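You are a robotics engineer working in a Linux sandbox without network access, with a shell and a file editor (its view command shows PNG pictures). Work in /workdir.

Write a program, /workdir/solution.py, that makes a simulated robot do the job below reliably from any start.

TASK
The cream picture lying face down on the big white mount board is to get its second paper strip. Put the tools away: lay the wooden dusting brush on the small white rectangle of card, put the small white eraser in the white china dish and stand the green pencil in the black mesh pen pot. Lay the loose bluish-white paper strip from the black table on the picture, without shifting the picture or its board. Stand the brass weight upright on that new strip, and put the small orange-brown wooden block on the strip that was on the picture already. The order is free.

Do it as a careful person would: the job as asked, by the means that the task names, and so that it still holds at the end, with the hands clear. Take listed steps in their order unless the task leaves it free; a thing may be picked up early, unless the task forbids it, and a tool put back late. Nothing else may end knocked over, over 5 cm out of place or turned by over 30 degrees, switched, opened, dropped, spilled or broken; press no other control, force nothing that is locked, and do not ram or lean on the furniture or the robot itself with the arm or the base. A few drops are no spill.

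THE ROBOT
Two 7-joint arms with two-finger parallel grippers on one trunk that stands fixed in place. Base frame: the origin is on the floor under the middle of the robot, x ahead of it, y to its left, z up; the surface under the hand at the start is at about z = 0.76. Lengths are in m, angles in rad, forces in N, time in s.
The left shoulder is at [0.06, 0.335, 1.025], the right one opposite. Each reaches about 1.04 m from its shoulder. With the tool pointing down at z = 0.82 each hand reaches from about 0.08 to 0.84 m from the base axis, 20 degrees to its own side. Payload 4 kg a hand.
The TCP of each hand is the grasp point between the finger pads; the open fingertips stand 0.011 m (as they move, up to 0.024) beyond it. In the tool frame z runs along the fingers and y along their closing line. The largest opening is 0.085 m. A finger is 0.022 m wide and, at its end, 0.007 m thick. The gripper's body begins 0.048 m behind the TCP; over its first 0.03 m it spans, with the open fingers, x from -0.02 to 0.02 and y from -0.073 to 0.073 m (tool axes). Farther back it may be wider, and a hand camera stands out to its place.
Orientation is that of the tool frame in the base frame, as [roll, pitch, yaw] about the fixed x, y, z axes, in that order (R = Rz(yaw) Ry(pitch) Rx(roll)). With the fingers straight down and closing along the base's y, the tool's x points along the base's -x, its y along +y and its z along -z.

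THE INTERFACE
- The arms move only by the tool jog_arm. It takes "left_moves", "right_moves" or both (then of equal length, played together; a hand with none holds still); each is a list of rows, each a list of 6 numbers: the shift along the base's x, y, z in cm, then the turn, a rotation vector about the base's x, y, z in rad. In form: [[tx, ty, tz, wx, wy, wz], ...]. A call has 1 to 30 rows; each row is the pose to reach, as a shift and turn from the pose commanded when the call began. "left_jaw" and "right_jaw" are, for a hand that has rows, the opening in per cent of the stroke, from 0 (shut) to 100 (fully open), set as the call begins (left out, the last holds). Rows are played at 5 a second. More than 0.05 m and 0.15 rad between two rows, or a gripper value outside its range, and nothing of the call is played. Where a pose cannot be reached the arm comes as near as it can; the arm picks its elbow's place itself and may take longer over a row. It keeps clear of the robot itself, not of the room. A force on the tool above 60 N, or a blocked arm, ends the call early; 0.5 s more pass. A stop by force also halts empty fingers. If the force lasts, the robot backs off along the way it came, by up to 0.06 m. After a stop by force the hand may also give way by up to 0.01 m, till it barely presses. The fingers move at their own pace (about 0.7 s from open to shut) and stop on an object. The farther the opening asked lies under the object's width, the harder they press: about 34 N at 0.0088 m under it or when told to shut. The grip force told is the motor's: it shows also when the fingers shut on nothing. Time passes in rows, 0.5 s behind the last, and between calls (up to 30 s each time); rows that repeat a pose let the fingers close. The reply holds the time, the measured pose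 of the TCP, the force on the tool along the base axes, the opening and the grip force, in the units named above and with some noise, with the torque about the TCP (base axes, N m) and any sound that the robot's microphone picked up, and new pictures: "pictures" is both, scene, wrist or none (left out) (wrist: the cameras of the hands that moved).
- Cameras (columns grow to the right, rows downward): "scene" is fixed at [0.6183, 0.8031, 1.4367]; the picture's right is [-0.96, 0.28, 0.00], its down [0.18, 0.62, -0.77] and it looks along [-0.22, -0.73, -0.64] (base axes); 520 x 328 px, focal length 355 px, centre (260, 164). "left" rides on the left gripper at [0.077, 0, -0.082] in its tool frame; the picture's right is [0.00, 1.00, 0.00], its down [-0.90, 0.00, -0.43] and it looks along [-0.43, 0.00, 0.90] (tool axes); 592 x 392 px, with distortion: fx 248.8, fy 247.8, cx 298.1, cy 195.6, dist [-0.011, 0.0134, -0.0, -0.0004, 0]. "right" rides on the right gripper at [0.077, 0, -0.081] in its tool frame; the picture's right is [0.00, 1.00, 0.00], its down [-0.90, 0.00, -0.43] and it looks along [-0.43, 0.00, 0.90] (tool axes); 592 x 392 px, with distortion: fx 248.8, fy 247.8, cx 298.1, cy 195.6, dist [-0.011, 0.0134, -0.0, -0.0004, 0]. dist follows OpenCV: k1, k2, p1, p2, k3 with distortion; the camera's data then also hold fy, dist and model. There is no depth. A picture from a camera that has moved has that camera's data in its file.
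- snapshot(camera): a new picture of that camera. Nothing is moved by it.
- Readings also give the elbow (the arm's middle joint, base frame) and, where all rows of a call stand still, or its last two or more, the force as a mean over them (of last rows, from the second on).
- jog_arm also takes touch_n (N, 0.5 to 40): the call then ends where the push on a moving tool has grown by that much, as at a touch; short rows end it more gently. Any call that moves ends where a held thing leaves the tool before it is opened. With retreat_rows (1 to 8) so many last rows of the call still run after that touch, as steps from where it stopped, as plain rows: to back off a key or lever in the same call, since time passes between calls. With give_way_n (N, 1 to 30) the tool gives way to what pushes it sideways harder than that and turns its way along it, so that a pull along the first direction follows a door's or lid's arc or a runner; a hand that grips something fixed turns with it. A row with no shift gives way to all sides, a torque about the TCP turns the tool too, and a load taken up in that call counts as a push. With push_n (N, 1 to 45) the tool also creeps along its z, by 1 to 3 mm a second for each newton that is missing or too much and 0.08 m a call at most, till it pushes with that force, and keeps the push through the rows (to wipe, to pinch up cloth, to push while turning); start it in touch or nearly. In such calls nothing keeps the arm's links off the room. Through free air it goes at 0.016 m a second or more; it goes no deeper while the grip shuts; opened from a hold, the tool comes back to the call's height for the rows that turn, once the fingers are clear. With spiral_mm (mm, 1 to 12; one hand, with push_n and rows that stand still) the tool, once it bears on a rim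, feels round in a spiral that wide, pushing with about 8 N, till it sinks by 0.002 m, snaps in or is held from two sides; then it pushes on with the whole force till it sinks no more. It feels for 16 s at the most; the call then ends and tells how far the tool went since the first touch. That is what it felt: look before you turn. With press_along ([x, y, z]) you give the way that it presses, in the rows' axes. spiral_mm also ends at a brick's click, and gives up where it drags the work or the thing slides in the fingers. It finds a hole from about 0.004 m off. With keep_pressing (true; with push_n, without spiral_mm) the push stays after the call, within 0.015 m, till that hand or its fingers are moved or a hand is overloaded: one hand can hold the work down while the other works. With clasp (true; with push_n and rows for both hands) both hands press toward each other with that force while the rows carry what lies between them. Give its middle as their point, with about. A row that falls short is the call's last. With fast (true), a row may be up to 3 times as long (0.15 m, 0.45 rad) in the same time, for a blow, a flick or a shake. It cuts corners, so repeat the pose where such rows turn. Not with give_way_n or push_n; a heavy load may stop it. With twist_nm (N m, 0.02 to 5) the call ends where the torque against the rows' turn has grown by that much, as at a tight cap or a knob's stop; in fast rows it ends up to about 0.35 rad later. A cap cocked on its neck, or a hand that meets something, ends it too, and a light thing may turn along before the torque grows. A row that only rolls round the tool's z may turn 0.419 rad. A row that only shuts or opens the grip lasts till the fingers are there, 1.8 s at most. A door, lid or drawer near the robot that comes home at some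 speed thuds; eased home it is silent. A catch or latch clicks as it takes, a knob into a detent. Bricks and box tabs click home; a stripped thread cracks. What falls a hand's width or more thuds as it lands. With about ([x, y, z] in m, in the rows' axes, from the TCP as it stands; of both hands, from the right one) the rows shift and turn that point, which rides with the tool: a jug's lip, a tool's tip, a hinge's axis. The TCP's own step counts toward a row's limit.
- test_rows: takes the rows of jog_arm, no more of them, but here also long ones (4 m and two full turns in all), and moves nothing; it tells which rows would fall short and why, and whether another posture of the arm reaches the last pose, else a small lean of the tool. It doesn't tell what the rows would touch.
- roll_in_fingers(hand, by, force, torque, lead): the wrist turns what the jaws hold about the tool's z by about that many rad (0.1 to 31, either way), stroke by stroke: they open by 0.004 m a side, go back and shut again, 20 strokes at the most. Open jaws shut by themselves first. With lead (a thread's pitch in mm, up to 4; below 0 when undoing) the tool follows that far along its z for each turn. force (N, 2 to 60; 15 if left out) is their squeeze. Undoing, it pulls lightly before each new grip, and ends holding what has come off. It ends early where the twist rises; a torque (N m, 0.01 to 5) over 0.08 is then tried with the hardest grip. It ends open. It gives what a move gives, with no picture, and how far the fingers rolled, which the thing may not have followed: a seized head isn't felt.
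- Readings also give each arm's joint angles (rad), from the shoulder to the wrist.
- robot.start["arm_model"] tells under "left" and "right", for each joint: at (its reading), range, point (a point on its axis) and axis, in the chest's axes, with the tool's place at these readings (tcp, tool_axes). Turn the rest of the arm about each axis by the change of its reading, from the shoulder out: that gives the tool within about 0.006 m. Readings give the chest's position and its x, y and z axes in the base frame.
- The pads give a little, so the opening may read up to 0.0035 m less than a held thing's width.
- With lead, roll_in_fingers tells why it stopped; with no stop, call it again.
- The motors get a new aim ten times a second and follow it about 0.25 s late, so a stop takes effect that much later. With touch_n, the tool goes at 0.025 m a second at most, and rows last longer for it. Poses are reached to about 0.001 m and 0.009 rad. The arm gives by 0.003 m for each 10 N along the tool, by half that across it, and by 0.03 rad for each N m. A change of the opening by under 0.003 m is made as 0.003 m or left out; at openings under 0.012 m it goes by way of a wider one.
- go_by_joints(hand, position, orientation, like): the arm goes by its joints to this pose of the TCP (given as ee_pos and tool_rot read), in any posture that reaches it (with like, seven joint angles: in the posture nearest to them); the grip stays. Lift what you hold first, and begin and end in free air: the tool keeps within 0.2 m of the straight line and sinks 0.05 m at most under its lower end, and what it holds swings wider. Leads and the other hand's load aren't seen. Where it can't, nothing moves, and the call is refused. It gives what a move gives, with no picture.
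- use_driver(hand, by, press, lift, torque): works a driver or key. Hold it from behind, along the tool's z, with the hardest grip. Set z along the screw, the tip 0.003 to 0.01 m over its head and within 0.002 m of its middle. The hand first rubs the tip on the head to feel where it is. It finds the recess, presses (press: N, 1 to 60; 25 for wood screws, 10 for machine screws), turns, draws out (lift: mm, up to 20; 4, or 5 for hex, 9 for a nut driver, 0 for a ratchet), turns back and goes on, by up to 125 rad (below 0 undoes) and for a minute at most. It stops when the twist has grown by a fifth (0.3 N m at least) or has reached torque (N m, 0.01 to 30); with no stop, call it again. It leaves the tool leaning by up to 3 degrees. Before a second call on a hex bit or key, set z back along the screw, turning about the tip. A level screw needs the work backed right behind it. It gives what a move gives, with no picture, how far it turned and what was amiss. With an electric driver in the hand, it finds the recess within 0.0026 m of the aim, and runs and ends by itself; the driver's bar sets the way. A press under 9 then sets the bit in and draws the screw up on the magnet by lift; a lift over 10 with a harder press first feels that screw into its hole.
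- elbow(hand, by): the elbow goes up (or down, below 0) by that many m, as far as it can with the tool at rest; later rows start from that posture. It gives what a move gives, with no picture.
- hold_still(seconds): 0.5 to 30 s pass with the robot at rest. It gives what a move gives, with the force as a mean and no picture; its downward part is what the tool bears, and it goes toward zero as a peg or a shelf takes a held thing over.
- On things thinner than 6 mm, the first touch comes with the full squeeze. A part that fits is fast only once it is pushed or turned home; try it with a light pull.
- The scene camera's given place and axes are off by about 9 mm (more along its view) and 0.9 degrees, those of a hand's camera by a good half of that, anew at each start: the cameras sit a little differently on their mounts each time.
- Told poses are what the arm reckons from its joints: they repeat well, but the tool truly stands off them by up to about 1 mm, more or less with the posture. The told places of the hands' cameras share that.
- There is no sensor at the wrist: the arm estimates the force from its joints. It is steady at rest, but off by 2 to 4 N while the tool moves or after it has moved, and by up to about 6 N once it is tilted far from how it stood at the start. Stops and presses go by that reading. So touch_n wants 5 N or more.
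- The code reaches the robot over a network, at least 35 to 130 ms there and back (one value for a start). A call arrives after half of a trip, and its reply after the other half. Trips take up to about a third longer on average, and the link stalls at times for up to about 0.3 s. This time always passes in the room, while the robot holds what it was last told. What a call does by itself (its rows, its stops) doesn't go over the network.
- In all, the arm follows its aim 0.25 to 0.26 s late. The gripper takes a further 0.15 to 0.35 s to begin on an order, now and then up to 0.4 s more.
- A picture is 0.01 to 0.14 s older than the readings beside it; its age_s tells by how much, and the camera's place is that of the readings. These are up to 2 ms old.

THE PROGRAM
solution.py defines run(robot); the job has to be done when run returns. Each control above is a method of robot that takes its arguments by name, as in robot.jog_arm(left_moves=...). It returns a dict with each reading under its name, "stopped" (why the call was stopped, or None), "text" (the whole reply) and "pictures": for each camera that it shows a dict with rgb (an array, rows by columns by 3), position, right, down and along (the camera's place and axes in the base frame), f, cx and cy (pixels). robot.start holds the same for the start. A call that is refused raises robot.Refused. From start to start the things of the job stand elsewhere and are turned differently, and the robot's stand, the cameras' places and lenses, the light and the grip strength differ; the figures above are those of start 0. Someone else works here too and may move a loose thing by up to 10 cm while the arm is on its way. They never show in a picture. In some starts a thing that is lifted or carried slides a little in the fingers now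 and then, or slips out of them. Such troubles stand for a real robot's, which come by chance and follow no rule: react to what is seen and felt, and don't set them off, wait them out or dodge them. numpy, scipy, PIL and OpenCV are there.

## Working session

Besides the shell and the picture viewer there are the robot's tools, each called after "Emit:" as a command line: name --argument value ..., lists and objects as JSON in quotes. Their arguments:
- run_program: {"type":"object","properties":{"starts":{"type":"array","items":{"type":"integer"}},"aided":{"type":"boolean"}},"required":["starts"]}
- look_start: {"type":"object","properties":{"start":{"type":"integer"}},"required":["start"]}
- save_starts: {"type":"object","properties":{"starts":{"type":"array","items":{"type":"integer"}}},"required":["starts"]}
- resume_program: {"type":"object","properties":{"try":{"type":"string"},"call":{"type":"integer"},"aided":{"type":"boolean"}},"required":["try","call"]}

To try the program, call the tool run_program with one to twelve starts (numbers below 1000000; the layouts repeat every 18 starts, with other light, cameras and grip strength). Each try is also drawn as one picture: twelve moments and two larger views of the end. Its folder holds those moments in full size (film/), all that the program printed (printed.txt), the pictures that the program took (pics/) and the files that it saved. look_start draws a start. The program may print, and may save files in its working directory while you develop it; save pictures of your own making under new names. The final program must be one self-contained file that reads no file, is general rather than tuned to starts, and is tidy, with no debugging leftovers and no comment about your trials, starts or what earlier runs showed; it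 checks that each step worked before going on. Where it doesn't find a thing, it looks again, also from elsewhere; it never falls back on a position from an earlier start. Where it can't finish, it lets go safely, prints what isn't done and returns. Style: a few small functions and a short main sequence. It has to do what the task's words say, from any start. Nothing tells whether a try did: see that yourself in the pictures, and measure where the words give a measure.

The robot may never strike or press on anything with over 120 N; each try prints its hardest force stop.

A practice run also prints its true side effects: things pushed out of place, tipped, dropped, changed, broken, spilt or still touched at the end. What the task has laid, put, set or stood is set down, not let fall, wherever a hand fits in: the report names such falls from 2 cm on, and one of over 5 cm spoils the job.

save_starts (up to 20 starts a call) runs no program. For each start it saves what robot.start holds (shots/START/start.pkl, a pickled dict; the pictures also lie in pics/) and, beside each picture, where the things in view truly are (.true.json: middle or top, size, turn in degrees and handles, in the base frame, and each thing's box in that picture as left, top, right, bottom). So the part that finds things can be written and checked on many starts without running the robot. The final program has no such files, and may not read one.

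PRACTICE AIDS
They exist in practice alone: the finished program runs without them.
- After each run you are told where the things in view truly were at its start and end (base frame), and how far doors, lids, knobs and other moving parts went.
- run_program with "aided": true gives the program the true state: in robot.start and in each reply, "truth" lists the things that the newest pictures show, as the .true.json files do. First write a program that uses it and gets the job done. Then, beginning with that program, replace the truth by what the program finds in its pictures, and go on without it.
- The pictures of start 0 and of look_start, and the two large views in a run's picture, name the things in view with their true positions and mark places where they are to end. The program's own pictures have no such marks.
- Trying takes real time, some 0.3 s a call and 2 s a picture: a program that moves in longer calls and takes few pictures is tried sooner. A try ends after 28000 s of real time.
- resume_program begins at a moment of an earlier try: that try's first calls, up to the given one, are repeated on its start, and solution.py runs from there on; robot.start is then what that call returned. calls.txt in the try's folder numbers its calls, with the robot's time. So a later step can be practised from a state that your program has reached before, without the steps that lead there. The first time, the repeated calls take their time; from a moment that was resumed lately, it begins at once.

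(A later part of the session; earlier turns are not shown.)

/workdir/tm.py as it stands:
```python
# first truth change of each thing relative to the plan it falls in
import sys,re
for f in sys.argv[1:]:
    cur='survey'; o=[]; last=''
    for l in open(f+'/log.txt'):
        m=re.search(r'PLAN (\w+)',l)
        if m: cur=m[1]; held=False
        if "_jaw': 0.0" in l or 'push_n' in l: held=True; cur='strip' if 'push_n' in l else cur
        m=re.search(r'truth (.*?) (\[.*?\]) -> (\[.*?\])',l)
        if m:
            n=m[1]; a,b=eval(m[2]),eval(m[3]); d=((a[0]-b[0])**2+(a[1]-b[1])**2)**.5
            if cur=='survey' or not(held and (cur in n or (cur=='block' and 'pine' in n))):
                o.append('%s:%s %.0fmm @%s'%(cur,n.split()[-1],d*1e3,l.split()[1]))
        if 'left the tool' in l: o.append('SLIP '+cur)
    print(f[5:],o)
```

Emit:
run_program --starts '[42,44,50,53,47,49]' --aided true

```text
start 42: the program ran to its end; ended at 475 s after 237 calls; force stops 0; side effects: none; picture: runs/024_start42/film.png
truly, at the start (base frame, m): flat dusting brush middle [0.308, 0.22, 0.765], turned 0.0 degrees; mount board offcut middle [0.754, 0.301, 0.761], turned -124.0 degrees; eraser middle [0.326, 0.086, 0.767], turned -142.0 degrees; white china dish middle [0.397, -0.459, 0.781], turned -175.0 degrees; green pencil middle [0.581, 0.281, 0.764], turned -79.0 degrees; pen pot middle [0.731, 0.031, 0.809], turned -120.0 degrees; paper strip middle [0.33, -0.23, 0.76], its own corners [[0.302, -0.082, 0.76], [0.312, -0.379, 0.76], [0.358, -0.378, 0.761], [0.348, -0.081, 0.761]], 100% lying open; watercolour picture middle [0.375, 0.17, 0.761], its own corners [[0.287, 0.309, 0.762], [0.298, 0.026, 0.762], [0.462, 0.032, 0.762],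 [0.451, 0.315, 0.762]], 100% lying open; brass paper weight middle [0.439, -0.179, 0.782], turned 59.0 degrees; pine offcut middle [0.568, 0.079, 0.767], turned 172.0 degrees; picture's paper strip middle [0.432, 0.18, 0.762], its own corners [[0.403, 0.328, 0.763], [0.415, 0.031, 0.763], [0.461, 0.033, 0.762], [0.449, 0.33, 0.762]], 100% lying open; white mount board middle [0.376, 0.168, 0.761], turned -88.0 degrees; near turn button middle [0.54, -0.333, 0.792], turned to 0.0 degrees (shut 0.0, open 90.0); left turn button middle [0.653, -0.131, 0.792], turned to 0.0 degrees (shut 0.0, open 90.0); third length of tape middle [0.414, 0.492, 0.775], its own corners [[0.4, 0.501, 0.761], [0.43, 0.49, 0.761], [0.431, 0.491, 0.79], [0.4, 0.5, 0.79]], 18% lying open; aluminium ruler middle [0.572, 0.433, 0.764], turned -88.0 degrees
truly, at the end (base frame, m): flat dusting brush middle [0.76, 0.308, 0.766], turned -44.0 degrees; mount board offcut middle [0.754, 0.301, 0.761], turned -124.0 degrees; eraser middle [0.398, -0.46, 0.771], turned 165.0 degrees; white china dish middle [0.397, -0.459, 0.781], turned -175.0 degrees; green pencil middle [0.735, 0.018, 0.833], turned 107.0 degrees; pen pot middle [0.731, 0.031, 0.809], turned -120.0 degrees; paper strip middle [0.362, 0.172, 0.761], its own corners [[0.331, 0.319, 0.762], [0.346, 0.022, 0.763], [0.393, 0.025, 0.763], [0.377, 0.321, 0.763]], 100% lying open; watercolour picture middle [0.375, 0.17, 0.761], its own corners [[0.287, 0.309, 0.762], [0.298, 0.026, 0.762], [0.462, 0.032, 0.762], [0.451, 0.315, 0.762]], 100% lying open; brass paper weight middle [0.361, 0.201, 0.783], turned 120.0 degrees; pine offcut middle [0.433, 0.179, 0.768], turned 93.0 degrees; picture's paper strip middle [0.432, 0.18, 0.762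], its own corners [[0.403, 0.328, 0.763], [0.415, 0.031, 0.763], [0.461, 0.033, 0.762], [0.449, 0.33, 0.762]], 100% lying open; opened tape roll middle [0.421, 0.514, 0.775], turned -90.0 degrees; second length of tape middle [0.442, 0.504, 0.775], its own corners [[0.431, 0.49, 0.761], [0.445, 0.523, 0.761], [0.446, 0.519, 0.79], [0.432, 0.491, 0.79]], 19% lying open; third length of tape middle [0.414, 0.492, 0.775], its own corners [[0.4, 0.501, 0.761], [0.43, 0.49, 0.761], [0.431, 0.491, 0.79], [0.4, 0.5, 0.79]], 18% lying open; bone folder middle [0.325, -0.75, 0.763], turned 78.0 degrees; aluminium ruler middle [0.572, 0.433, 0.764], turned -88.0 degrees
truly, parts that move: near turn button turns from 0 (shut) to 90 (open) degrees: 0 at the start, 0 to 0 on the way, 0 at the end; left turn button turns from 0 (shut) to 90 (open) degrees: 0 at the start, 0 to 0 on the way, 0 at the end; right turn button turns from 0 (shut) to 90 (open) degrees: 0 at the start, 0 to 0 on the way, 0 at the end; far turn button turns from 0 (shut) to 90 (open) degrees: 0 at the start, 0 to 0 on the way, 0 at the end
81 Trying again to lay the brush on the card: the brush did not get to the card.
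291 Could not lay the second strip on the picture: the loose strip is nowhere to be seen.
291 Could not stand the weight on the second strip: the second strip is not in its place.
390 Trying again to stand the weight on the second strip: the weight did not get to the second strip.
475 All done.

start 44: the program ran to its end; ended at 325 s after 165 calls; force stops 0; side effects: none; picture: runs/024_start44/film.png
truly, at the start (base frame, m): flat dusting brush middle [0.408, 0.27, 0.765], turned 0.0 degrees; mount board offcut middle [0.873, 0.267, 0.761], turned -174.0 degrees; eraser middle [0.453, 0.168, 0.767], turned 5.0 degrees; white china dish middle [0.534, -0.204, 0.781], turned -85.0 degrees; green pencil middle [0.78, 0.384, 0.764], turned -176.0 degrees; pen pot middle [0.844, 0.068, 0.809], turned -56.0 degrees; paper strip middle [0.43, -0.18, 0.76], its own corners [[0.402, -0.032, 0.76], [0.412, -0.329, 0.76], [0.458, -0.328, 0.761], [0.448, -0.031, 0.761]], 100% lying open; watercolour picture middle [0.475, 0.221, 0.761], its own corners [[0.387, 0.359, 0.762], [0.398, 0.076, 0.762], [0.562, 0.082, 0.762], [0.551, 0.365, 0.762]], 100% lying open; brass paper weight middle [0.638, 0.085, 0.782], turned 79.0 degrees; pine offcut middle [0.637, 0.199, 0.767], turned -37.0 degrees; picture's paper strip middle [0.532, 0.231, 0.762], its own corners [[0.503, 0.378, 0.763], [0.515, 0.081, 0.763], [0.561, 0.083, 0.762], [0.549, 0.38, 0.762]], 100% lying open; white mount board middle [0.476, 0.218, 0.761], turned -88.0 degrees; third length of tape middle [0.514, 0.542, 0.775], its own corners [[0.499, 0.551, 0.761], [0.53, 0.54, 0.761], [0.531, 0.541, 0.79], [0.5, 0.55, 0.79]], 18% lying open; fourth length of tape middle [0.499,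 0.568, 0.775], its own corners [[0.506, 0.584, 0.761], [0.499, 0.552, 0.761], [0.5, 0.551, 0.79], [0.507, 0.584, 0.79]], 19% lying open; second length of tape middle [0.542, 0.554, 0.775], its own corners [[0.531, 0.54, 0.761], [0.545, 0.573, 0.761], [0.545, 0.569, 0.79], [0.532, 0.541, 0.79]], 19% lying open; opened tape roll middle [0.521, 0.564, 0.775], turned -90.0 degrees
truly, at the end (base frame, m): flat dusting brush middle [0.873, 0.266, 0.766], turned -84.0 degrees; mount board offcut middle [0.873, 0.267, 0.761], turned -174.0 degrees; eraser middle [0.538, -0.203, 0.771], turned 15.0 degrees; white china dish middle [0.534, -0.204, 0.781], turned -85.0 degrees; green pencil middle [0.843, 0.051, 0.836], turned -75.0 degrees; pen pot middle [0.844, 0.068, 0.809], turned -56.0 degrees; paper strip middle [0.46, 0.215, 0.762], its own corners [[0.428, 0.362, 0.762], [0.445, 0.066, 0.763], [0.491, 0.068, 0.763], [0.475, 0.364, 0.762]], 100% lying open; watercolour picture middle [0.475, 0.221, 0.761], its own corners [[0.387, 0.359, 0.762], [0.398, 0.076, 0.762], [0.562, 0.082, 0.762], [0.551, 0.365, 0.762]], 100% lying open; brass paper weight middle [0.461, 0.216, 0.783], turned 79.0 degrees; pine offcut middle [0.531, 0.229, 0.768], turned -88.0 degrees; picture's paper strip middle [0.532, 0.231, 0.762], its own corners [[0.502, 0.378, 0.763], [0.515, 0.081, 0.763], [0.562, 0.083, 0.762], [0.549, 0.38, 0.762]], 100% lying open; opened tape roll middle [0.521, 0.564, 0.775], turned -90.0 degrees; bone folder middle [0.425, -0.7, 0.763], turned 78.0 degrees; second length of tape middle [0.542, 0.554, 0.775], its own corners [[0.531, 0.54, 0.761], [0.545, 0.573, 0.761], [0.545, 0.569, 0.79], [0.532, 0.541, 0.79]], 19% lying open; aluminium ruler middle [0.672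, 0.483, 0.764], turned -88.0 degrees; brown backing board middle [0.7, -0.705, 0.761], turned 1.0 degrees
truly, parts that move: near turn button turns from 0 (shut) to 90 (open) degrees: 0 at the start, 0 to 0 on the way, 0 at the end; left turn button turns from 0 (shut) to 90 (open) degrees: 0 at the start, 0 to 0 on the way, 0 at the end; far turn button turns from 0 (shut) to 90 (open) degrees: 0 at the start, 0 to 0 on the way, 0 at the end
216 Trying again to stand the weight on the second strip: the weight did not get to the second strip.
325 All done.

start 50: the program ran to its end; ended at 302 s after 147 calls; force stops 0; side effects: none; picture: runs/024_start50/film.png
truly, at the start (base frame, m): flat dusting brush middle [0.358, 0.42, 0.765], turned 0.0 degrees; mount board offcut middle [0.828, 0.417, 0.761], turned -155.0 degrees; eraser middle [0.387, 0.277, 0.767], turned -68.0 degrees; white china dish middle [0.481, -0.173, 0.781], turned -91.0 degrees; green pencil middle [0.598, 0.495, 0.764], turned -112.0 degrees; pen pot middle [0.827, 0.241, 0.809], turned -170.0 degrees; paper strip middle [0.38, -0.03, 0.76], its own corners [[0.352, 0.118, 0.76], [0.362, -0.179, 0.76], [0.408, -0.178, 0.761], [0.398, 0.119, 0.761]], 100% lying open; watercolour picture middle [0.425, 0.37, 0.761], its own corners [[0.337, 0.509, 0.762], [0.348, 0.226, 0.762], [0.512, 0.232, 0.762], [0.501, 0.515, 0.762]], 100% lying open; brass paper weight middle [0.521, 0.111, 0.782], turned 84.0 degrees; pine offcut middle [0.667, 0.333, 0.767], turned 103.0 degrees; picture's paper strip middle [0.482, 0.38, 0.762], its own corners [[0.453, 0.528, 0.763], [0.465, 0.231, 0.763], [0.512, 0.233, 0.762], [0.499, 0.53, 0.762]], 100% lying open; near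 turn button middle [0.591, -0.133, 0.792], turned to 0.0 degrees (shut 0.0, open 90.0); white mount board middle [0.426, 0.368, 0.761], turned -88.0 degrees; left turn button middle [0.703, 0.069, 0.792], turned to 0.0 degrees (shut 0.0, open 90.0); third length of tape middle [0.464, 0.692, 0.775], its own corners [[0.45, 0.701, 0.761], [0.481, 0.69, 0.761], [0.481, 0.691, 0.79], [0.45, 0.7, 0.79]], 18% lying open
truly, at the end (base frame, m): flat dusting brush middle [0.828, 0.418, 0.766], turned -64.0 degrees; mount board offcut middle [0.828, 0.417, 0.761], turned -155.0 degrees; eraser middle [0.482, -0.175, 0.771], turned -45.0 degrees; white china dish middle [0.481, -0.173, 0.781], turned -91.0 degrees; green pencil middle [0.84, 0.236, 0.833], turned 163.0 degrees; pen pot middle [0.827, 0.241, 0.809], turned -170.0 degrees; paper strip middle [0.41, 0.371, 0.762], its own corners [[0.381, 0.519, 0.762], [0.392, 0.222, 0.763], [0.438, 0.224, 0.763], [0.427, 0.52, 0.762]], 100% lying open; watercolour picture middle [0.425, 0.37, 0.761], its own corners [[0.337, 0.509, 0.762], [0.348, 0.226, 0.762], [0.512, 0.232, 0.762], [0.501, 0.515, 0.762]], 100% lying open; brass paper weight middle [0.411, 0.371, 0.783], turned 132.0 degrees; pine offcut middle [0.481, 0.378, 0.768], turned -87.0 degrees; picture's paper strip middle [0.482, 0.38, 0.762], its own corners [[0.453, 0.528, 0.763], [0.465, 0.231, 0.763], [0.512, 0.233, 0.762], [0.499, 0.53, 0.762]], 100% lying open; bone folder middle [0.375, -0.55, 0.763], turned 78.0 degrees; opened tape roll middle [0.471, 0.714, 0.775], turned -90.0 degrees; white mount board middle [0.426, 0.368, 0.761], turned -88.0 degrees; aluminium ruler middle [0.622, 0.633, 0.764], turned -88.0 degrees; brown backing board middle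 [0.65, -0.555, 0.761], turned 1.0 degrees
truly, parts that move: near turn button turns from 0 (shut) to 90 (open) degrees: 0 at the start, 0 to 0 on the way, 0 at the end; left turn button turns from 0 (shut) to 90 (open) degrees: 0 at the start, 0 to 0 on the way, 0 at the end; right turn button turns from 0 (shut) to 90 (open) degrees: 0 at the start, 0 to 0 on the way, 0 at the end; far turn button turns from 0 (shut) to 90 (open) degrees: 0 at the start, 0 to 0 on the way, 0 at the end
302 All done.

start 53: the program ran to its end; ended at 296 s after 147 calls; force stops 0; side effects: none; picture: runs/024_start53/film.png
truly, at the start (base frame, m): flat dusting brush middle [0.458, 0.37, 0.765], turned 0.0 degrees; mount board offcut middle [0.901, 0.322, 0.761], turned 115.0 degrees; eraser middle [0.484, 0.299, 0.767], turned -143.0 degrees; white china dish middle [0.594, -0.251, 0.781], turned -165.0 degrees; green pencil middle [0.687, 0.413, 0.764], turned 78.0 degrees; pen pot middle [0.769, 0.118, 0.809], turned 60.0 degrees; paper strip middle [0.48, -0.08, 0.76], its own corners [[0.452, 0.068, 0.76], [0.462, -0.229, 0.76], [0.508, -0.228, 0.761], [0.498, 0.069, 0.761]], 100% lying open; watercolour picture middle [0.525, 0.32, 0.761], its own corners [[0.437, 0.459, 0.762], [0.448, 0.176, 0.762], [0.612, 0.182, 0.762], [0.601, 0.465, 0.762]], 100% lying open; brass paper weight middle [0.638, -0.014, 0.782], turned 7.0 degrees; pine offcut middle [0.554, 0.08, 0.767], turned 132.0 degrees; picture's paper strip middle [0.582, 0.33, 0.762], its own corners [[0.553, 0.478, 0.763], [0.565, 0.181, 0.763], [0.612, 0.183, 0.762], [0.599, 0.48, 0.762]], 100% lying open; white mount board middle [0.526, 0.318, 0.761], turned -88.0 degrees
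truly, at the end (base frame, m): flat dusting brush middle [0.9, 0.323, 0.766], turned 26.0 degrees; mount board offcut middle [0.901, 0.322, 0.761], turned 115.0 degrees; eraser middle [0.595, -0.251, 0.771], turned -165.0 degrees; white china dish middle [0.594, -0.251, 0.781], turned -165.0 degrees; green pencil middle [0.778, 0.105, 0.836], turned -50.0 degrees; pen pot middle [0.769, 0.118, 0.809], turned 60.0 degrees; paper strip middle [0.509, 0.317, 0.761], its own corners [[0.478, 0.464, 0.762], [0.494, 0.168, 0.763], [0.541, 0.17, 0.763], [0.524, 0.467, 0.763]], 100% lying open; watercolour picture middle [0.525, 0.32, 0.761], its own corners [[0.437, 0.459, 0.762], [0.448, 0.176, 0.762], [0.612, 0.182, 0.762], [0.601, 0.465, 0.762]], 100% lying open; brass paper weight middle [0.51, 0.318, 0.783], turned 13.0 degrees; pine offcut middle [0.583, 0.33, 0.768], turned 92.0 degrees; picture's paper strip middle [0.582, 0.33, 0.762], its own corners [[0.552, 0.478, 0.763], [0.565, 0.181, 0.763], [0.612, 0.183, 0.762], [0.599, 0.48, 0.762]], 100% lying open; bone folder middle [0.475, -0.6, 0.763], turned 78.0 degrees; third length of tape middle [0.564, 0.642, 0.775], its own corners [[0.55, 0.651, 0.761], [0.58, 0.64, 0.761], [0.581, 0.641, 0.79], [0.55, 0.65, 0.79]], 18% lying open; opened tape roll middle [0.571, 0.664, 0.775], turned -90.0 degrees; second length of tape middle [0.592, 0.654, 0.775], its own corners [[0.581, 0.64, 0.761], [0.595, 0.673, 0.761], [0.596, 0.669, 0.79], [0.582, 0.641, 0.79]], 19% lying open; white mount board middle [0.526, 0.318, 0.761], turned -88.0 degrees
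truly, parts that move: near turn button turns from 0 (shut) to 90 (open) degrees: 0 at the start, 0 to 0 on the way, 0 at the end; left turn button turns from 0 (shut) to 90 (open) degrees: 0 at the start, 0 to 0 on the way, 0 at the end; right turn button turns from 0 (shut) to 90 (open) degrees: 0 at the start, 0 to 0 on the way, 0 at the end; far turn button turns from 0 (shut) to 90 (open) degrees: 0 at the start, 0 to 0 on the way, 0 at the end
296 All done.

start 47: the program ran to its end; ended at 296 s after 147 calls; force stops 0; side effects: none; picture: runs/024_start47/film.png
truly, at the start (base frame, m): flat dusting brush middle [0.408, 0.22, 0.765], turned 0.0 degrees; mount board offcut middle [0.874, 0.273, 0.761], turned -30.0 degrees; eraser middle [0.462, 0.141, 0.767], turned -106.0 degrees; white china dish middle [0.54, -0.24, 0.781], turned 104.0 degrees; green pencil middle [0.688, 0.231, 0.764], turned 1.0 degrees; pen pot middle [0.813, 0.035, 0.809], turned 114.0 degrees; paper strip middle [0.43, -0.23, 0.76], its own corners [[0.402, -0.082, 0.76], [0.412, -0.379, 0.76], [0.458, -0.378, 0.761], [0.448, -0.081, 0.761]], 100% lying open; watercolour picture middle [0.475, 0.17, 0.761], its own corners [[0.387, 0.309, 0.762], [0.398, 0.026, 0.762], [0.562, 0.032, 0.762], [0.551, 0.315, 0.762]], 100% lying open; brass paper weight middle [0.684, 0.127, 0.782], turned 33.0 degrees; pine offcut middle [0.665, -0.003, 0.767], turned -140.0 degrees; picture's paper strip middle [0.532, 0.18, 0.762], its own corners [[0.503, 0.328, 0.763], [0.515, 0.031, 0.763], [0.561, 0.033, 0.762], [0.549, 0.33, 0.762]], 100% lying open; white mount board middle [0.476, 0.168, 0.761], turned -88.0 degrees; third length of tape middle [0.514,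 0.492, 0.775], its own corners [[0.5, 0.501, 0.761], [0.53, 0.49, 0.761], [0.531, 0.491, 0.79], [0.5, 0.5, 0.79]], 18% lying open; fourth length of tape middle [0.499, 0.518, 0.775], its own corners [[0.506, 0.534, 0.761], [0.499, 0.502, 0.761], [0.5, 0.501, 0.79], [0.507, 0.534, 0.79]], 19% lying open; second length of tape middle [0.542, 0.504, 0.775], its own corners [[0.531, 0.49, 0.761], [0.545, 0.523, 0.761], [0.546, 0.519, 0.79], [0.532, 0.491, 0.79]], 19% lying open; opened tape roll middle [0.521, 0.514, 0.775], turned -90.0 degrees
truly, at the end (base frame, m): flat dusting brush middle [0.875, 0.275, 0.766], turned 60.0 degrees; mount board offcut middle [0.874, 0.273, 0.761], turned -30.0 degrees; eraser middle [0.541, -0.241, 0.771], turned -180.0 degrees; white china dish middle [0.54, -0.24, 0.781], turned 104.0 degrees; green pencil middle [0.819, 0.022, 0.833], turned 109.0 degrees; pen pot middle [0.813, 0.035, 0.809], turned 114.0 degrees; paper strip middle [0.458, 0.167, 0.763], its own corners [[0.428, 0.313, 0.762], [0.441, 0.018, 0.763], [0.487, 0.02, 0.763], [0.475, 0.314, 0.762]], 100% lying open; watercolour picture middle [0.475, 0.17, 0.761], its own corners [[0.387, 0.309, 0.762], [0.398, 0.026, 0.762], [0.562, 0.032, 0.762], [0.551, 0.315, 0.762]], 100% lying open; brass paper weight middle [0.46, 0.167, 0.783], turned -10.0 degrees; pine offcut middle [0.531, 0.18, 0.768], turned -87.0 degrees; picture's paper strip middle [0.532, 0.18, 0.762], its own corners [[0.503, 0.328, 0.763], [0.515, 0.031, 0.763], [0.561, 0.033, 0.762], [0.549, 0.33, 0.762]], 100% lying open; opened tape roll middle [0.521, 0.514, 0.775], turned -90.0 degrees; second length of tape middle [0.542, 0.504, 0.775], its own corners [[0.531, 0.49, 0.761], [0.545,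 0.523, 0.761], [0.546, 0.519, 0.79], [0.532, 0.491, 0.79]], 19% lying open; bone folder middle [0.425, -0.75, 0.763], turned 78.0 degrees; aluminium ruler middle [0.672, 0.433, 0.764], turned -88.0 degrees; near turn button middle [0.64, -0.333, 0.792], turned to 0.0 degrees (shut 0.0, open 90.0)
truly, parts that move: near turn button turns from 0 (shut) to 90 (open) degrees: 0 at the start, 0 to 0 on the way, 0 at the end; left turn button turns from 0 (shut) to 90 (open) degrees: 0 at the start, 0 to 0 on the way, 0 at the end; far turn button turns from 0 (shut) to 90 (open) degrees: 0 at the start, 0 to 0 on the way, 0 at the end
296 All done.

start 49: the program ran to its end; ended at 420 s after 229 calls; force stops 0; side effects: none; picture: runs/024_start49/film.png
truly, at the start (base frame, m): flat dusting brush middle [0.308, 0.32, 0.765], turned 0.0 degrees; mount board offcut middle [0.642, 0.267, 0.761], turned 100.0 degrees; eraser middle [0.37, 0.195, 0.767], turned 98.0 degrees; white china dish middle [0.278, -0.365, 0.781], turned 5.0 degrees; green pencil middle [0.768, 0.415, 0.764], turned -147.0 degrees; pen pot middle [0.768, 0.121, 0.809], turned -60.0 degrees; paper strip middle [0.33, -0.13, 0.76], its own corners [[0.302, 0.018, 0.76], [0.312, -0.279, 0.76], [0.358, -0.278, 0.761], [0.348, 0.019, 0.761]], 100% lying open; watercolour picture middle [0.375, 0.27, 0.761], its own corners [[0.287, 0.409, 0.762], [0.298, 0.126, 0.762], [0.462, 0.132, 0.762], [0.451, 0.415, 0.762]], 100% lying open; brass paper weight middle [0.476, -0.042, 0.782], turned 104.0 degrees; pine offcut middle [0.501, 0.028, 0.767], turned 1.0 degrees; picture's paper strip middle [0.432, 0.28, 0.762], its own corners [[0.403, 0.428, 0.763], [0.415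, 0.131, 0.763], [0.462, 0.133, 0.762], [0.449, 0.43, 0.762]], 100% lying open; near turn button middle [0.541, -0.233, 0.792], turned to 0.0 degrees (shut 0.0, open 90.0); left turn button middle [0.653, -0.031, 0.792], turned to 0.0 degrees (shut 0.0, open 90.0); filler sheet middle [0.665, -0.221, 0.785], its own corners [[0.57, -0.066, 0.785], [0.57, -0.376, 0.785], [0.76, -0.376, 0.785], [0.76, -0.066, 0.785]], 100% lying open; white window mat middle [0.665, -0.221, 0.784], turned -90.0 degrees; pine picture frame middle [0.665, -0.221, 0.775], turned -90.0 degrees
truly, at the end (base frame, m): flat dusting brush middle [0.642, 0.267, 0.766], turned 12.0 degrees; mount board offcut middle [0.642, 0.267, 0.761], turned 100.0 degrees; eraser middle [0.283, -0.362, 0.771], turned 0.0 degrees; white china dish middle [0.278, -0.365, 0.781], turned 5.0 degrees; green pencil middle [0.77, 0.105, 0.836], turned -88.0 degrees; pen pot middle [0.768, 0.121, 0.809], turned -60.0 degrees; paper strip middle [0.358, 0.268, 0.761], its own corners [[0.329, 0.416, 0.762], [0.341, 0.119, 0.763], [0.387, 0.121, 0.763], [0.375, 0.418, 0.763]], 100% lying open; watercolour picture middle [0.375, 0.27, 0.761], its own corners [[0.288, 0.409, 0.762], [0.298, 0.126, 0.762], [0.462, 0.132, 0.762], [0.451, 0.415, 0.762]], 100% lying open; brass paper weight middle [0.361, 0.27, 0.783], turned 152.0 degrees; pine offcut middle [0.432, 0.283, 0.768], turned 92.0 degrees; picture's paper strip middle [0.432, 0.28, 0.762], its own corners [[0.403, 0.428, 0.763], [0.414, 0.131, 0.763], [0.461, 0.133, 0.762], [0.449, 0.43, 0.762]], 100% lying open; opened tape roll middle [0.421, 0.614, 0.775], turned -90.0 degrees; second length of tape middle [0.442, 0.604, 0.775], its own corners [[0.431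, 0.59, 0.761], [0.445, 0.623, 0.761], [0.446, 0.619, 0.79], [0.432, 0.591, 0.79]], 19% lying open; first length of tape middle [0.427, 0.633, 0.776], its own corners [[0.445, 0.623, 0.761], [0.406, 0.634, 0.764], [0.405, 0.634, 0.79], [0.445, 0.619, 0.79]], 18% lying open; bone folder middle [0.325, -0.65, 0.763], turned 78.0 degrees; aluminium ruler middle [0.572, 0.533, 0.764], turned -88.0 degrees
truly, parts that move: near turn button turns from 0 (shut) to 90 (open) degrees: 0 at the start, 0 to 0 on the way, 0 at the end; left turn button turns from 0 (shut) to 90 (open) degrees: 0 at the start, 0 to 0 on the way, 0 at the end; right turn button turns from 0 (shut) to 90 (open) degrees: 0 at the start, 0 to 0 on the way, 0 at the end; far turn button turns from 0 (shut) to 90 (open) degrees: 0 at the start, 0 to 0 on the way, 0 at the end
257 Trying again to stand the weight on the second strip: the weight is not where it was.
405 Could not put the eraser in the dish: the eraser is nowhere to be seen.
420 Not done: put the eraser in the dish.
```

```bash
cd /workdir && python3 tm.py runs/024_start*; grep -h END runs/024_start*/log.txt; grep -n "PRINT\|PLAN\|truth\|push_n\|locate .*strip\|spot .*strip\|left the tool" runs/024_start42/log.txt | cut -c1-230 | head -120
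```

```text
024_start42 ['SLIP brush', 'SLIP weight']
024_start44 ['SLIP weight']
024_start47 []
024_start49 ['weight:weight 34mm @#129', 'weight:weight 22mm @#130', 'weight:weight 40mm @#131']
024_start50 []
024_start53 []
 474.8 #237 END picture 0 board 0 old 0
 325.3 #165 END picture 0 board 0 old 1
 295.7 #147 END picture 0 board 0 old 0
 420.2 #229 END picture 1 board 0 old 1
 301.6 #147 END picture 0 board 0 old 0
 295.6 #147 END picture 0 board 0 old 1
13:  46.2 #16   spot loose strip True score 0.92 [0.3315, -0.2316] err 1.5 -1.6
14:  46.2 #16   spot first strip True score 0.68 [0.4329, 0.1794] err 0.9 -0.6
22:  46.2 #16 PLAN brush left cost 0.47 Hold(along=-0.035, width=0.02, tips=0.002, cost=0.0) pitch -0.13 tilt 0.00
31:  78.2 #24    truth flat dusting brush [0.308, 0.22, 0.765] -> [0.756, 0.299, 0.786] yaw 0.0 -35.0 tilt 4 None
33:  78.8 #26 jog_arm l 3 {'touch_n': 7} [0.7286, 0.3176, 0.8123] w0.0000 F [0, 0, 1] q [0.0, 1.2, -0.1, 0.5, 0.1, 1.5, 0.5] stopped in row 1 (left hand): the held thing left the tool; the commanded pose is now the 
34:  78.8 #26    truth flat dusting brush [0.756, 0.299, 0.786] -> [0.76, 0.308, 0.766] yaw -35.0 -44.0 tilt 0 None
37:  81.3 #28 PRINT Trying again to lay the brush on the card: the brush did not get to the card.
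45:  89.0 #34 PLAN eraser right cost 0.52 Hold(along=0, width=0.017, tips=0.0035, cost=0.0) pitch 0.00 tilt 0.00
54: 104.1 #42    truth eraser [0.326, 0.086, 0.767] -> [0.327, 0.084, 0.767] yaw -142.0 -142.0 tilt 1 None
56: 110.9 #43    truth eraser [0.327, 0.084, 0.767] -> [0.395, -0.44, 0.818] yaw -142.0 167.0 tilt 0 None
58: 111.7 #44    truth eraser [0.395, -0.44, 0.818] -> [0.397, -0.461, 0.818] yaw 167.0 165.0 tilt 1 None
61: 112.6 #46    truth eraser [0.397, -0.461, 0.818] -> [0.398, -0.459, 0.818] yaw 165.0 165.0 tilt 0 None
63: 114.8 #47    truth eraser [0.398, -0.459, 0.818] -> [0.398, -0.459, 0.781] yaw 165.0 165.0 tilt 0 None
65: 117.2 #48    truth eraser [0.398, -0.459, 0.781] -> [0.398, -0.46, 0.773] yaw 165.0 164.0 tilt 1 None
67: 118.4 #49    truth eraser [0.398, -0.46, 0.773] -> [0.398, -0.46, 0.771] yaw 164.0 165.0 tilt 0 None
74: 123.6 #54 PLAN block left cost 0.68 Hold(along=0, width=0.02, tips=0.004, cost=0.0) pitch 0.00 tilt 0.00
84: 139.9 #63    truth pine offcut [0.568, 0.079, 0.767] -> [0.433, 0.178, 0.794] yaw 172.0 93.0 tilt 0 None
85: 139.9 #64   locate first strip None [0.4329, 0.1794] yaw 92 err 0.9 -0.6
87: 141.2 #65    truth pine offcut [0.433, 0.178, 0.794] -> [0.433, 0.179, 0.78] yaw 93.0 92.0 tilt 0 None
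89: 143.6 #66    truth pine offcut [0.433, 0.179, 0.78] -> [0.434, 0.179, 0.773] yaw 92.0 93.0 tilt 1 None
91: 144.8 #67    truth pine offcut [0.434, 0.179, 0.773] -> [0.433, 0.179, 0.768] yaw 93.0 93.0 tilt 3 None
101: 164.4 #76   locate first strip None [0.4329, 0.1794] yaw 92 err 0.9 -0.6
103: 172.1 #78   locate loose strip moved 0.0038 score 0.84 [0.3282, -0.23] yaw 92 err -1.8 0.0
105: 174.1 #80   locate loose strip moved 0.0005 score 0.51 [0.3285, -0.23] yaw 92 err -1.5 -0.0
109: 180.3 #84 jog_arm l 2 {'push_n': 8} [0.325, -0.1252, 0.7708] w0.0856 F [0, 3, 8] q [1.0, 0.8, 0.0, 1.6, -0.0, 0.7, -1.1] 
110: 182.9 #85 jog_arm l 6 {'push_n': 8, 'left_jaw': 75.3} [0.326, -0.1262, 0.7786] w0.0628 F [1, 1, 8] q [1.0, 0.8, 0.0, 1.6, -0.0, 0.8, -1.1] 
111: 182.9 #85    truth paper strip [0.33, -0.23, 0.76] -> [0.33, -0.224, 0.764] yaw None None tilt None 0.786
113: 183.9 #86    truth paper strip [0.33, -0.224, 0.764] -> [0.33, -0.222, 0.765] yaw None None tilt None 0.787
116: 190.2 #88    truth paper strip [0.33, -0.222, 0.765] -> [0.329, -0.22, 0.765] yaw None None tilt None 0.789
118: 191.4 #89    truth paper strip [0.329, -0.22, 0.765] -> [0.329, -0.22, 0.767] yaw None None tilt None 0.794
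120: 197.0 #90    truth paper strip [0.329, -0.22, 0.767] -> [0.329, -0.217, 0.766] yaw None None tilt None 0.795
122: 198.3 #91    truth paper strip [0.329, -0.217, 0.766] -> [0.329, -0.215, 0.771] yaw None None tilt None 0.807
124: 204.9 #92    truth paper strip [0.329, -0.215, 0.771] -> [0.352, 0.137, 0.773] yaw None None tilt None 0.812
126: 206.3 #93    truth paper strip [0.352, 0.137, 0.773] -> [0.36, 0.183, 0.773] yaw None None tilt None 0.812
128: 207.7 #94    truth paper strip [0.36, 0.183, 0.773] -> [0.361, 0.181, 0.768] yaw None None tilt None 0.799
130: 209.1 #95    truth paper strip [0.361, 0.181, 0.768] -> [0.362, 0.172, 0.761] yaw None None tilt None 0.763
134: 213.8 #99   locate second strip None [0.3606, 0.167] yaw 92 err -1.4 -5.0
135: 213.8 #99   locate loose strip None [0.3315, -0.2316] yaw 92 err -30.5 -403.6
137: 217.2 #101   locate second strip None [0.3606, 0.167] yaw 92 err -1.4 -5.0
138: 217.2 #101   locate loose strip None [0.3315, -0.2316] yaw 92 err -30.5 -403.6
140: 223.2 #103   locate second strip None [0.3606, 0.167] yaw 92 err -1.4 -5.0
141: 223.2 #103   locate loose strip None [0.3315, -0.2316] yaw 92 err -30.5 -403.6
144: 230.4 #106   locate second strip None [0.3606, 0.167] yaw 92 err -1.4 -5.0
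145: 230.4 #106   locate loose strip None [0.3315, -0.2316] yaw 92 err -30.5 -403.6
147: 233.2 #108   locate second strip None [0.3606, 0.167] yaw 92 err -1.4 -5.0
148: 233.2 #108   locate loose strip None [0.3315, -0.2316] yaw 92 err -30.5 -403.6
150: 237.6 #110   locate second strip None [0.3606, 0.167] yaw 92 err -1.4 -5.0
151: 237.6 #110   locate loose strip None [0.3315, -0.2316] yaw 92 err -30.5 -403.6
153: 239.7 #112   spot second strip False
154: 239.7 #112   spot loose strip False
156: 241.9 #114   spot second strip False
157: 241.9 #114   spot loose strip False
160: 247.8 #117   spot second strip False
161: 247.8 #117   spot loose strip False
163: 250.0 #119   spot second strip False
164: 250.0 #119   spot loose strip False
166: 252.6 #121   spot second strip False
167: 252.6 #121   spot loose strip False
169: 254.5 #123   spot second strip False
170: 254.5 #123   spot loose strip False
172: 257.8 #125   spot second strip False
173: 257.8 #125   spot loose strip False
175: 261.5 #127   spot second strip False
176: 261.5 #127   spot loose strip False
178: 264.0 #129   spot second strip False
179: 264.0 #129   spot loose strip False
181: 267.4 #131   spot second strip False
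182: 267.4 #131   spot loose strip False
185: 275.5 #134   spot second strip False
186: 275.5 #134   spot loose strip False
188: 277.3 #136   spot second strip False
189: 277.3 #136   spot loose strip False
191: 280.9 #138   spot second strip False
192: 280.9 #138   spot loose strip False
194: 285.6 #140   spot second strip False
195: 285.6 #140   spot loose strip False
197: 287.5 #142   spot second strip False
198: 287.5 #142   spot loose strip False
200: 290.8 #144   spot second strip False
201: 290.8 #144   spot loose strip False
202: 290.8 #144 PRINT Could not lay the second strip on the picture: the loose strip is nowhere to be seen.
203: 290.8 #144 PRINT Could not stand the weight on the second strip: the second strip is not in its place.
204: 290.8 #144 PLAN pencil left cost 0.45 Hold(along=-0.055, width=0.0075, tips=-0.0018, cost=0.0) pitch 0.00 tilt 0.00
214: 313.8 #153    truth green pencil [0.581, 0.281, 0.764] -> [0.678, 0.069, 0.895] yaw -79.0 155.0 tilt 58 None
216: 315.7 #154    truth green pencil [0.678, 0.069, 0.895] -> [0.736, 0.017, 0.957] yaw 155.0 106.0 tilt 73 None
220: 324.2 #157    truth green pencil [0.736, 0.017, 0.957] -> [0.734, 0.014, 0.957] yaw 106.0 105.0 tilt 73 None
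222: 328.8 #158    truth green pencil [0.734, 0.014, 0.957] -> [0.735, 0.015, 0.857] yaw 105.0 105.0 tilt 73 None
224: 331.4 #159    truth green pencil [0.735, 0.015, 0.857] -> [0.734, 0.015, 0.848] yaw 105.0 105.0 tilt 73 None
228: 333.5 #162    truth green pencil [0.734, 0.015, 0.848] -> [0.735, 0.018, 0.833] yaw 105.0 107.0 tilt 58 None
247: 362.1 #177   locate first strip None [0.4329, 0.1794] yaw 92 err 0.9 -0.6
249: 363.5 #179   locate second strip None [0.3606, 0.167] yaw 92 err -1.4 -5.0
250: 363.5 #179   locate loose strip None [0.3315, -0.2316] yaw 92 err -30.5 -403.6
252: 367.0 #181   locate second strip moved 0.0040 score 0.57 [0.3601, 0.1698] yaw 93 err -1.9 -2.2
254: 367.0 #181 PLAN weight right cost 0.84 Hold(along=0, width=0.05, tips=0.004, cost=0.0) pitch 0.00 tilt 0.00
263: 386.5 #190 jog_arm r 20 {} [0.4127, -0.0663, 0.8098] w0.0272 F [1, -3, 0] q [0.6, 0.6, -0.0, 1.8, 0.0, 0.7, -0.2] stopped in row 8 (right hand): the held thing left the tool; the commanded pose is now the
264: 386.5 #190    truth brass paper weight [0.439, -0.179, 0.782] -> [0.408, -0.071, 0.782] yaw 59.0 75.0 tilt 0 None
266: 388.4 #191    truth brass paper weight [0.408, -0.071, 0.782] -> [0.407, -0.069, 0.782] yaw 75.0 75.0 tilt 0 None
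268: 389.6 #192 PRINT Trying again to stand the weight on the second strip: the weight did not get to the second strip.
273: 399.6 #197   locate second strip None [0.3601, 0.1698] yaw 93 err -1.9 -2.2
275: 403.1 #199   locate second strip None [0.3601, 0.1698] yaw 93 err -1.9 -2.2
277: 409.0 #201   locate second strip None [0.3601, 0.1698] yaw 93 err -1.9 -2.2
280: 416.1 #204   spot second strip False
282: 418.1 #206   spot second strip False
285: 423.9 #209   spot second strip False
287: 426.0 #211   spot second strip False
289: 428.3 #213   spot second strip True score 0.51 [0.3599, 0.2006] err -2.1 28.6
293: 434.4 #216   locate second strip None [0.3599, 0.2006] yaw 92 err -2.1 28.6
294: 434.4 #216 PLAN weight left cost 0.68 Hold(along=0, width=0.05, tips=0.004, cost=0.0) pitch 0.00 tilt 0.00
304: 457.1 #225    truth brass paper weight [0.407, -0.069, 0.782] -> [0.361, 0.201, 0.808] yaw 75.0 122.0 tilt 0 None
305: 457.1 #226   locate second strip None [0.3599, 0.2006] yaw 92 err -2.1 28.6
307: 458.5 #227    truth brass paper weight [0.361, 0.201, 0.808] -> [0.362, 0.201, 0.796] yaw 122.0 122.0 tilt 0 None
309: 460.9 #228    truth brass paper weight [0.362, 0.201, 0.796] -> [0.362, 0.201, 0.787] yaw 122.0 122.0 tilt 0 None
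311: 462.0 #229    truth brass paper weight [0.362, 0.201, 0.787] -> [0.361, 0.201, 0.783] yaw 122.0 120.0 tilt 0 None
317: 467.9 #234   locate second strip moved 0.0031 score 0.41 [0.3587, 0.2003] yaw 93 err -3.3 28.3
322: 474.8 #237 PRINT All done.
```

```bash
cd /workdir && grep -n "PRINT\|PLAN\|truth\|eraser\|dish" runs/024_start49/log.txt | cut -c1-200 | head -90; cat vv.py
```

```text
15:  47.2 #16   spot dish False
18:  59.4 #19   spot dish False
20:  61.7 #21   spot dish False
23:  67.4 #24   spot dish False
25:  69.3 #26   spot dish False
27:  71.8 #28   spot dish False
29:  73.5 #30   spot dish False
31:  76.7 #32   spot dish False
33:  80.3 #34   spot dish False
35:  81.9 #36   spot dish False
37:  85.2 #38   spot dish False
40:  92.4 #41   spot dish False
42:  94.7 #43   spot dish False
44:  98.2 #45   spot dish False
46: 103.5 #47   spot dish True score 0.76 [0.275, -0.3642] err -3.0 0.8
52: 103.5 #47   spot eraser True score 0.54 [0.3691, 0.1947] err -0.9 -0.3
53: 103.5 #47 PLAN brush left cost 0.51 Hold(along=-0.035, width=0.02, tips=0.002, cost=0.0) pitch -0.26 tilt 0.00
63: 129.8 #56    truth flat dusting brush [0.308, 0.32, 0.765] -> [0.643, 0.267, 0.789] yaw 0.0 11.0 tilt 1 None
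66: 131.2 #58    truth flat dusting brush [0.643, 0.267, 0.789] -> [0.643, 0.268, 0.776] yaw 11.0 12.0 tilt 1 None
68: 133.6 #59    truth flat dusting brush [0.643, 0.268, 0.776] -> [0.642, 0.267, 0.768] yaw 12.0 11.0 tilt 1 None
70: 134.8 #60    truth flat dusting brush [0.642, 0.267, 0.768] -> [0.642, 0.267, 0.766] yaw 11.0 12.0 tilt 0 None
77: 141.7 #65 PLAN eraser right cost 0.79 Hold(along=0, width=0.017, tips=0.0035, cost=0.0) pitch -0.13 tilt 0.00
80: 150.2 #68   locate eraser moved 0.0069 score 0.46 [0.3685, 0.1881] yaw 96 err -1.5 -6.9
82: 152.0 #70   locate eraser moved 0.0015 score 0.41 [0.3681, 0.1872] yaw 98 err -1.9 -7.8
86: 157.3 #73    truth eraser [0.37, 0.195, 0.767] -> [0.367, 0.194, 0.767] yaw 98.0 98.0 tilt 0 None
88: 164.0 #74    truth eraser [0.367, 0.194, 0.767] -> [0.288, -0.325, 0.821] yaw 98.0 11.0 tilt 1 None
90: 165.0 #75    truth eraser [0.288, -0.325, 0.821] -> [0.282, -0.364, 0.817] yaw 11.0 0.0 tilt 0 None
91: 165.0 #76   locate dish moved 0.0023 score 0.44 [0.2763, -0.3623] yaw 0 err -1.7 2.7
94: 168.2 #78    truth eraser [0.282, -0.364, 0.817] -> [0.283, -0.362, 0.781] yaw 0.0 0.0 tilt 0 None
96: 170.8 #79    truth eraser [0.283, -0.362, 0.781] -> [0.283, -0.362, 0.772] yaw 0.0 0.0 tilt 0 None
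102: 178.4 #85   locate eraser in the dish moved 0.0050 score 0.45 [0.2812, -0.361] yaw 0 err -1.8 1.0
103: 178.4 #85   locate dish moved 0.0019 score 0.75 [0.2759, -0.3641] yaw 0 err -2.1 0.9
104: 178.4 #85 PLAN block left cost 1.31 Hold(along=0.02, width=0.02, tips=0.004, cost=0.3) pitch -0.13 tilt 0.00
114: 196.2 #94    truth pine offcut [0.501, 0.028, 0.767] -> [0.431, 0.283, 0.793] yaw 1.0 93.0 tilt 1 None
117: 197.5 #96    truth pine offcut [0.431, 0.283, 0.793] -> [0.432, 0.282, 0.78] yaw 93.0 93.0 tilt 0 None
119: 199.9 #97    truth pine offcut [0.432, 0.282, 0.78] -> [0.432, 0.281, 0.772] yaw 93.0 93.0 tilt 0 None
121: 201.1 #98    truth pine offcut [0.432, 0.281, 0.772] -> [0.432, 0.283, 0.768] yaw 93.0 92.0 tilt 3 None
137: 224.2 #112    truth paper strip [0.33, -0.13, 0.76] -> [0.33, -0.122, 0.763] yaw None None tilt None 0.783
140: 226.1 #114    truth paper strip [0.33, -0.122, 0.763] -> [0.33, -0.122, 0.765] yaw None None tilt None 0.788
142: 227.3 #115    truth paper strip [0.33, -0.122, 0.765] -> [0.329, -0.12, 0.765] yaw None None tilt None 0.791
145: 233.9 #117    truth paper strip [0.329, -0.12, 0.765] -> [0.329, -0.117, 0.766] yaw None None tilt None 0.794
147: 235.2 #118    truth paper strip [0.329, -0.117, 0.766] -> [0.329, -0.115, 0.771] yaw None None tilt None 0.806
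149: 241.8 #119    truth paper strip [0.329, -0.115, 0.771] -> [0.351, 0.238, 0.773] yaw None None tilt None 0.811
151: 243.2 #120    truth paper strip [0.351, 0.238, 0.773] -> [0.358, 0.285, 0.773] yaw None None tilt None 0.812
153: 244.6 #121    truth paper strip [0.358, 0.285, 0.773] -> [0.359, 0.282, 0.768] yaw None None tilt None 0.799
155: 245.8 #122    truth paper strip [0.359, 0.282, 0.768] -> [0.358, 0.268, 0.761] yaw None None tilt None 0.763
161: 250.8 #126 PLAN weight left cost 0.63 Hold(along=0, width=0.05, tips=0.004, cost=0.0) pitch 0.00 tilt 0.00
165: 256.7 #129    truth brass paper weight [0.476, -0.042, 0.782] -> [0.482, -0.009, 0.782] yaw 104.0 104.0 tilt 0 None
166: 256.7 #130    truth brass paper weight [0.482, -0.009, 0.782] -> [0.486, 0.013, 0.782] yaw 104.0 104.0 tilt 0 None
168: 256.7 #130 PRINT Trying again to stand the weight on the second strip: the weight is not where it was.
170: 258.1 #131    truth brass paper weight [0.486, 0.013, 0.782] -> [0.493, 0.052, 0.782] yaw 104.0 103.0 tilt 0 None
177: 264.3 #136 PLAN weight left cost 0.48 Hold(along=0, width=0.05, tips=0.004, cost=0.0) pitch 0.00 tilt 0.00
185: 274.2 #143    truth brass paper weight [0.493, 0.052, 0.782] -> [0.492, 0.05, 0.782] yaw 103.0 103.0 tilt 0 None
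187: 277.8 #144    truth brass paper weight [0.492, 0.05, 0.782] -> [0.357, 0.268, 0.806] yaw 103.0 151.0 tilt 0 None
190: 278.8 #146    truth brass paper weight [0.357, 0.268, 0.806] -> [0.361, 0.27, 0.807] yaw 151.0 151.0 tilt 0 None
192: 280.0 #147    truth brass paper weight [0.361, 0.27, 0.807] -> [0.36, 0.271, 0.794] yaw 151.0 151.0 tilt 0 None
194: 282.4 #148    truth brass paper weight [0.36, 0.271, 0.794] -> [0.361, 0.27, 0.787] yaw 151.0 151.0 tilt 0 None
196: 283.5 #149    truth brass paper weight [0.361, 0.27, 0.787] -> [0.361, 0.27, 0.783] yaw 151.0 152.0 tilt 0 None
203: 289.0 #154 PLAN pencil left cost 0.47 Hold(along=0.05, width=0.0075, tips=-0.0018, cost=0.0) pitch 0.00 tilt 0.00
212: 305.5 #162    truth green pencil [0.768, 0.415, 0.764] -> [0.768, 0.106, 0.951] yaw -147.0 -90.0 tilt 70 None
216: 316.2 #165    truth green pencil [0.768, 0.106, 0.951] -> [0.766, 0.106, 0.852] yaw -90.0 -89.0 tilt 70 None
218: 318.6 #166    truth green pencil [0.766, 0.106, 0.852] -> [0.767, 0.106, 0.845] yaw -89.0 -90.0 tilt 70 None
222: 320.7 #169    truth green pencil [0.767, 0.106, 0.845] -> [0.77, 0.105, 0.836] yaw -90.0 -88.0 tilt 55 None
236: 345.1 #181   locate eraser in the dish None [0.2812, -0.361] yaw 0 err -1.8 1.0
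237: 345.1 #181   locate eraser None [0.2812, -0.361] yaw 0 err -1.8 1.0
239: 347.2 #183   locate eraser in the dish None [0.2812, -0.361] yaw 0 err -1.8 1.0
240: 347.2 #183   locate eraser None [0.2812, -0.361] yaw 0 err -1.8 1.0
242: 350.5 #185   locate eraser in the dish None [0.2812, -0.361] yaw 0 err -1.8 1.0
243: 350.5 #185   locate eraser None [0.2812, -0.361] yaw 0 err -1.8 1.0
245: 353.8 #187   spot eraser in the dish False
246: 353.8 #187   spot eraser False
248: 356.0 #189   spot eraser in the dish False
249: 356.0 #189   spot eraser False
252: 361.9 #192   spot eraser in the dish False
253: 361.9 #192   spot eraser False
255: 363.9 #194   spot eraser in the dish False
256: 363.9 #194   spot eraser False
258: 366.4 #196   spot eraser in the dish False
259: 366.4 #196   spot eraser False
261: 368.2 #198   spot eraser in the dish False
262: 368.2 #198   spot eraser False
264: 371.6 #200   spot eraser in the dish False
265: 371.6 #200   spot eraser False
267: 375.5 #202   spot eraser in the dish False
268: 375.5 #202   spot eraser False
270: 377.2 #204   spot eraser in the dish False
271: 377.2 #204   spot eraser False
273: 380.8 #206   spot eraser in the dish False
274: 380.8 #206   spot eraser False
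277: 388.5 #209   spot eraser in the dish False
# vv.py folder cols scale call... [map names]: montage of saved views
import sys,pickle,types,numpy as np,cv2
from lib_dev import save
from tp import M
from M import *
class A: pass
def view_of(v):
    a=A(); a.pos,a.rot,a.opening,a.load,a.mount=v['pos'],v['rot'],v['opening'],v['load'],v['mount']; a.pose=Pose(a.pos,a.rot); a.name=v['hand']
    w=View(v['pic'],a); w.call=v['call']; w.truth=v['truth']; w.at=v['at']; return w
def views(f): return {v['call']:v for v in pickle.load(open(f'/workdir/runs/{f}/views.pkl','rb'))}
if __name__=='__main__':
    cols,sc=int(sys.argv[1]),float(sys.argv[2]); ims=[]
    for a in sys.argv[3:]:
        if '_' in a: V=views(a); continue
        c,*maps=a.split(':'); w=view_of(V[int(c)])
        im=w.picture['rgb'].copy(); im[(w.clear>0)^(cv2.erode(w.clear,np.ones((3,3)))>0)]=(255,0,0)
        for im in [im]+[(np.dstack([w.map(m) for m in (n.split('+')*3)[:3]])*255).astype('u1') for n in maps]:
            im=cv2.resize(im,None,fx=sc,fy=sc,interpolation=cv2.INTER_AREA if sc<1 else cv2.INTER_CUBIC); cv2.putText(im,a,(4,14),0,0.5,(255,255,0),1); ims.append(im)
    while len(ims)%cols: ims.append(ims[0]*0)
    save('m.png',np.vstack([np.hstack(ims[i:i+cols]) for i in range(0,len(ims),cols)]))
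```

```bash
cd /workdir && cat lib_dev.py | head -40; python3 vv.py 4 0.7 024_start42 99:bluish 101:bluish 103:bluish 181:bluish 197:bluish 234:bluish; ls v | head
```

```text
import pickle, json, numpy as np, cv2
def load(i):
    s=pickle.load(open(f'/workdir/shots/{i}/start.pkl','rb'))
    T={}
    for c in ('scene','left','right'):
        for t in json.load(open(f'/workdir/shots/{i}/pics/000_{c}.true.json'))['things']:
            T[t['name']]=t
    return s,T
def save(n,rgb): cv2.imwrite('/workdir/v/'+n, cv2.cvtColor(np.ascontiguousarray(rgb),cv2.COLOR_RGB2BGR))
def up(a,k): return cv2.resize(a,None,fx=k,fy=k,interpolation=cv2.INTER_CUBIC)
def project(p,P):
    P=np.asarray(P,float); d=P-np.array(p['position'])
    z=d@np.array(p['along']); x=d@np.array(p['right'])/z; y=d@np.array(p['down'])/z
    if 'dist' in p:
        k1,k2,p1,p2,k3=p['dist']; r=x*x+y*y; g=1+k1*r+k2*r*r+k3*r**3
        x,y=x*g+2*p1*x*y+p2*(r+2*x*x), y*g+p1*(r+2*y*y)+2*p2*x*y
    u=p['f']*x+p['cx']; v=p.get('fy',p['f'])*y+p['cy']
    return np.where(z>0.01,u,-1e4),np.where(z>0.01,v,-1e4)
def ortho(p,z=0.76,x0=0.0,x1=1.05,y0=-0.65,y1=0.8,res=0.001):
    X,Y=np.meshgrid(np.arange(x0,x1,res),np.arange(y0,y1,res),indexing='ij')
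    u,v=project(p,np.stack([X,Y,0*X+z],-1))
    return cv2.remap(p['rgb'],u.astype('f4'),v.astype('f4'),cv2.INTER_CUBIC)
def grid(im,x0=0,y0=-0.65,res=0.001,step=0.1):
    im=im.copy()
    for x in np.arange(np.ceil(x0/step)*step,x0+im.shape[0]*res,step):
        r=int(round((x-x0)/res)); im[r:r+1,::4]=(0,255,255); cv2.putText(im,'%.2f'%x,(2,r-2),0,0.45,(255,255,0),1)
    for y in np.arange(np.ceil(y0/step)*step,y0+im.shape[1]*res,step):
        c=int(round((y-y0)/res)); im[::4,c:c+1]=(0,255,255); cv2.putText(im,'%.2f'%y,(c+2,12),0,0.45,(255,255,0),1)
    return im
b_vision_old.py
left0.png
m.png
m2.png
o.png
o1.txt
o2.txt
right0.png
sc0.png
sc1.png
```

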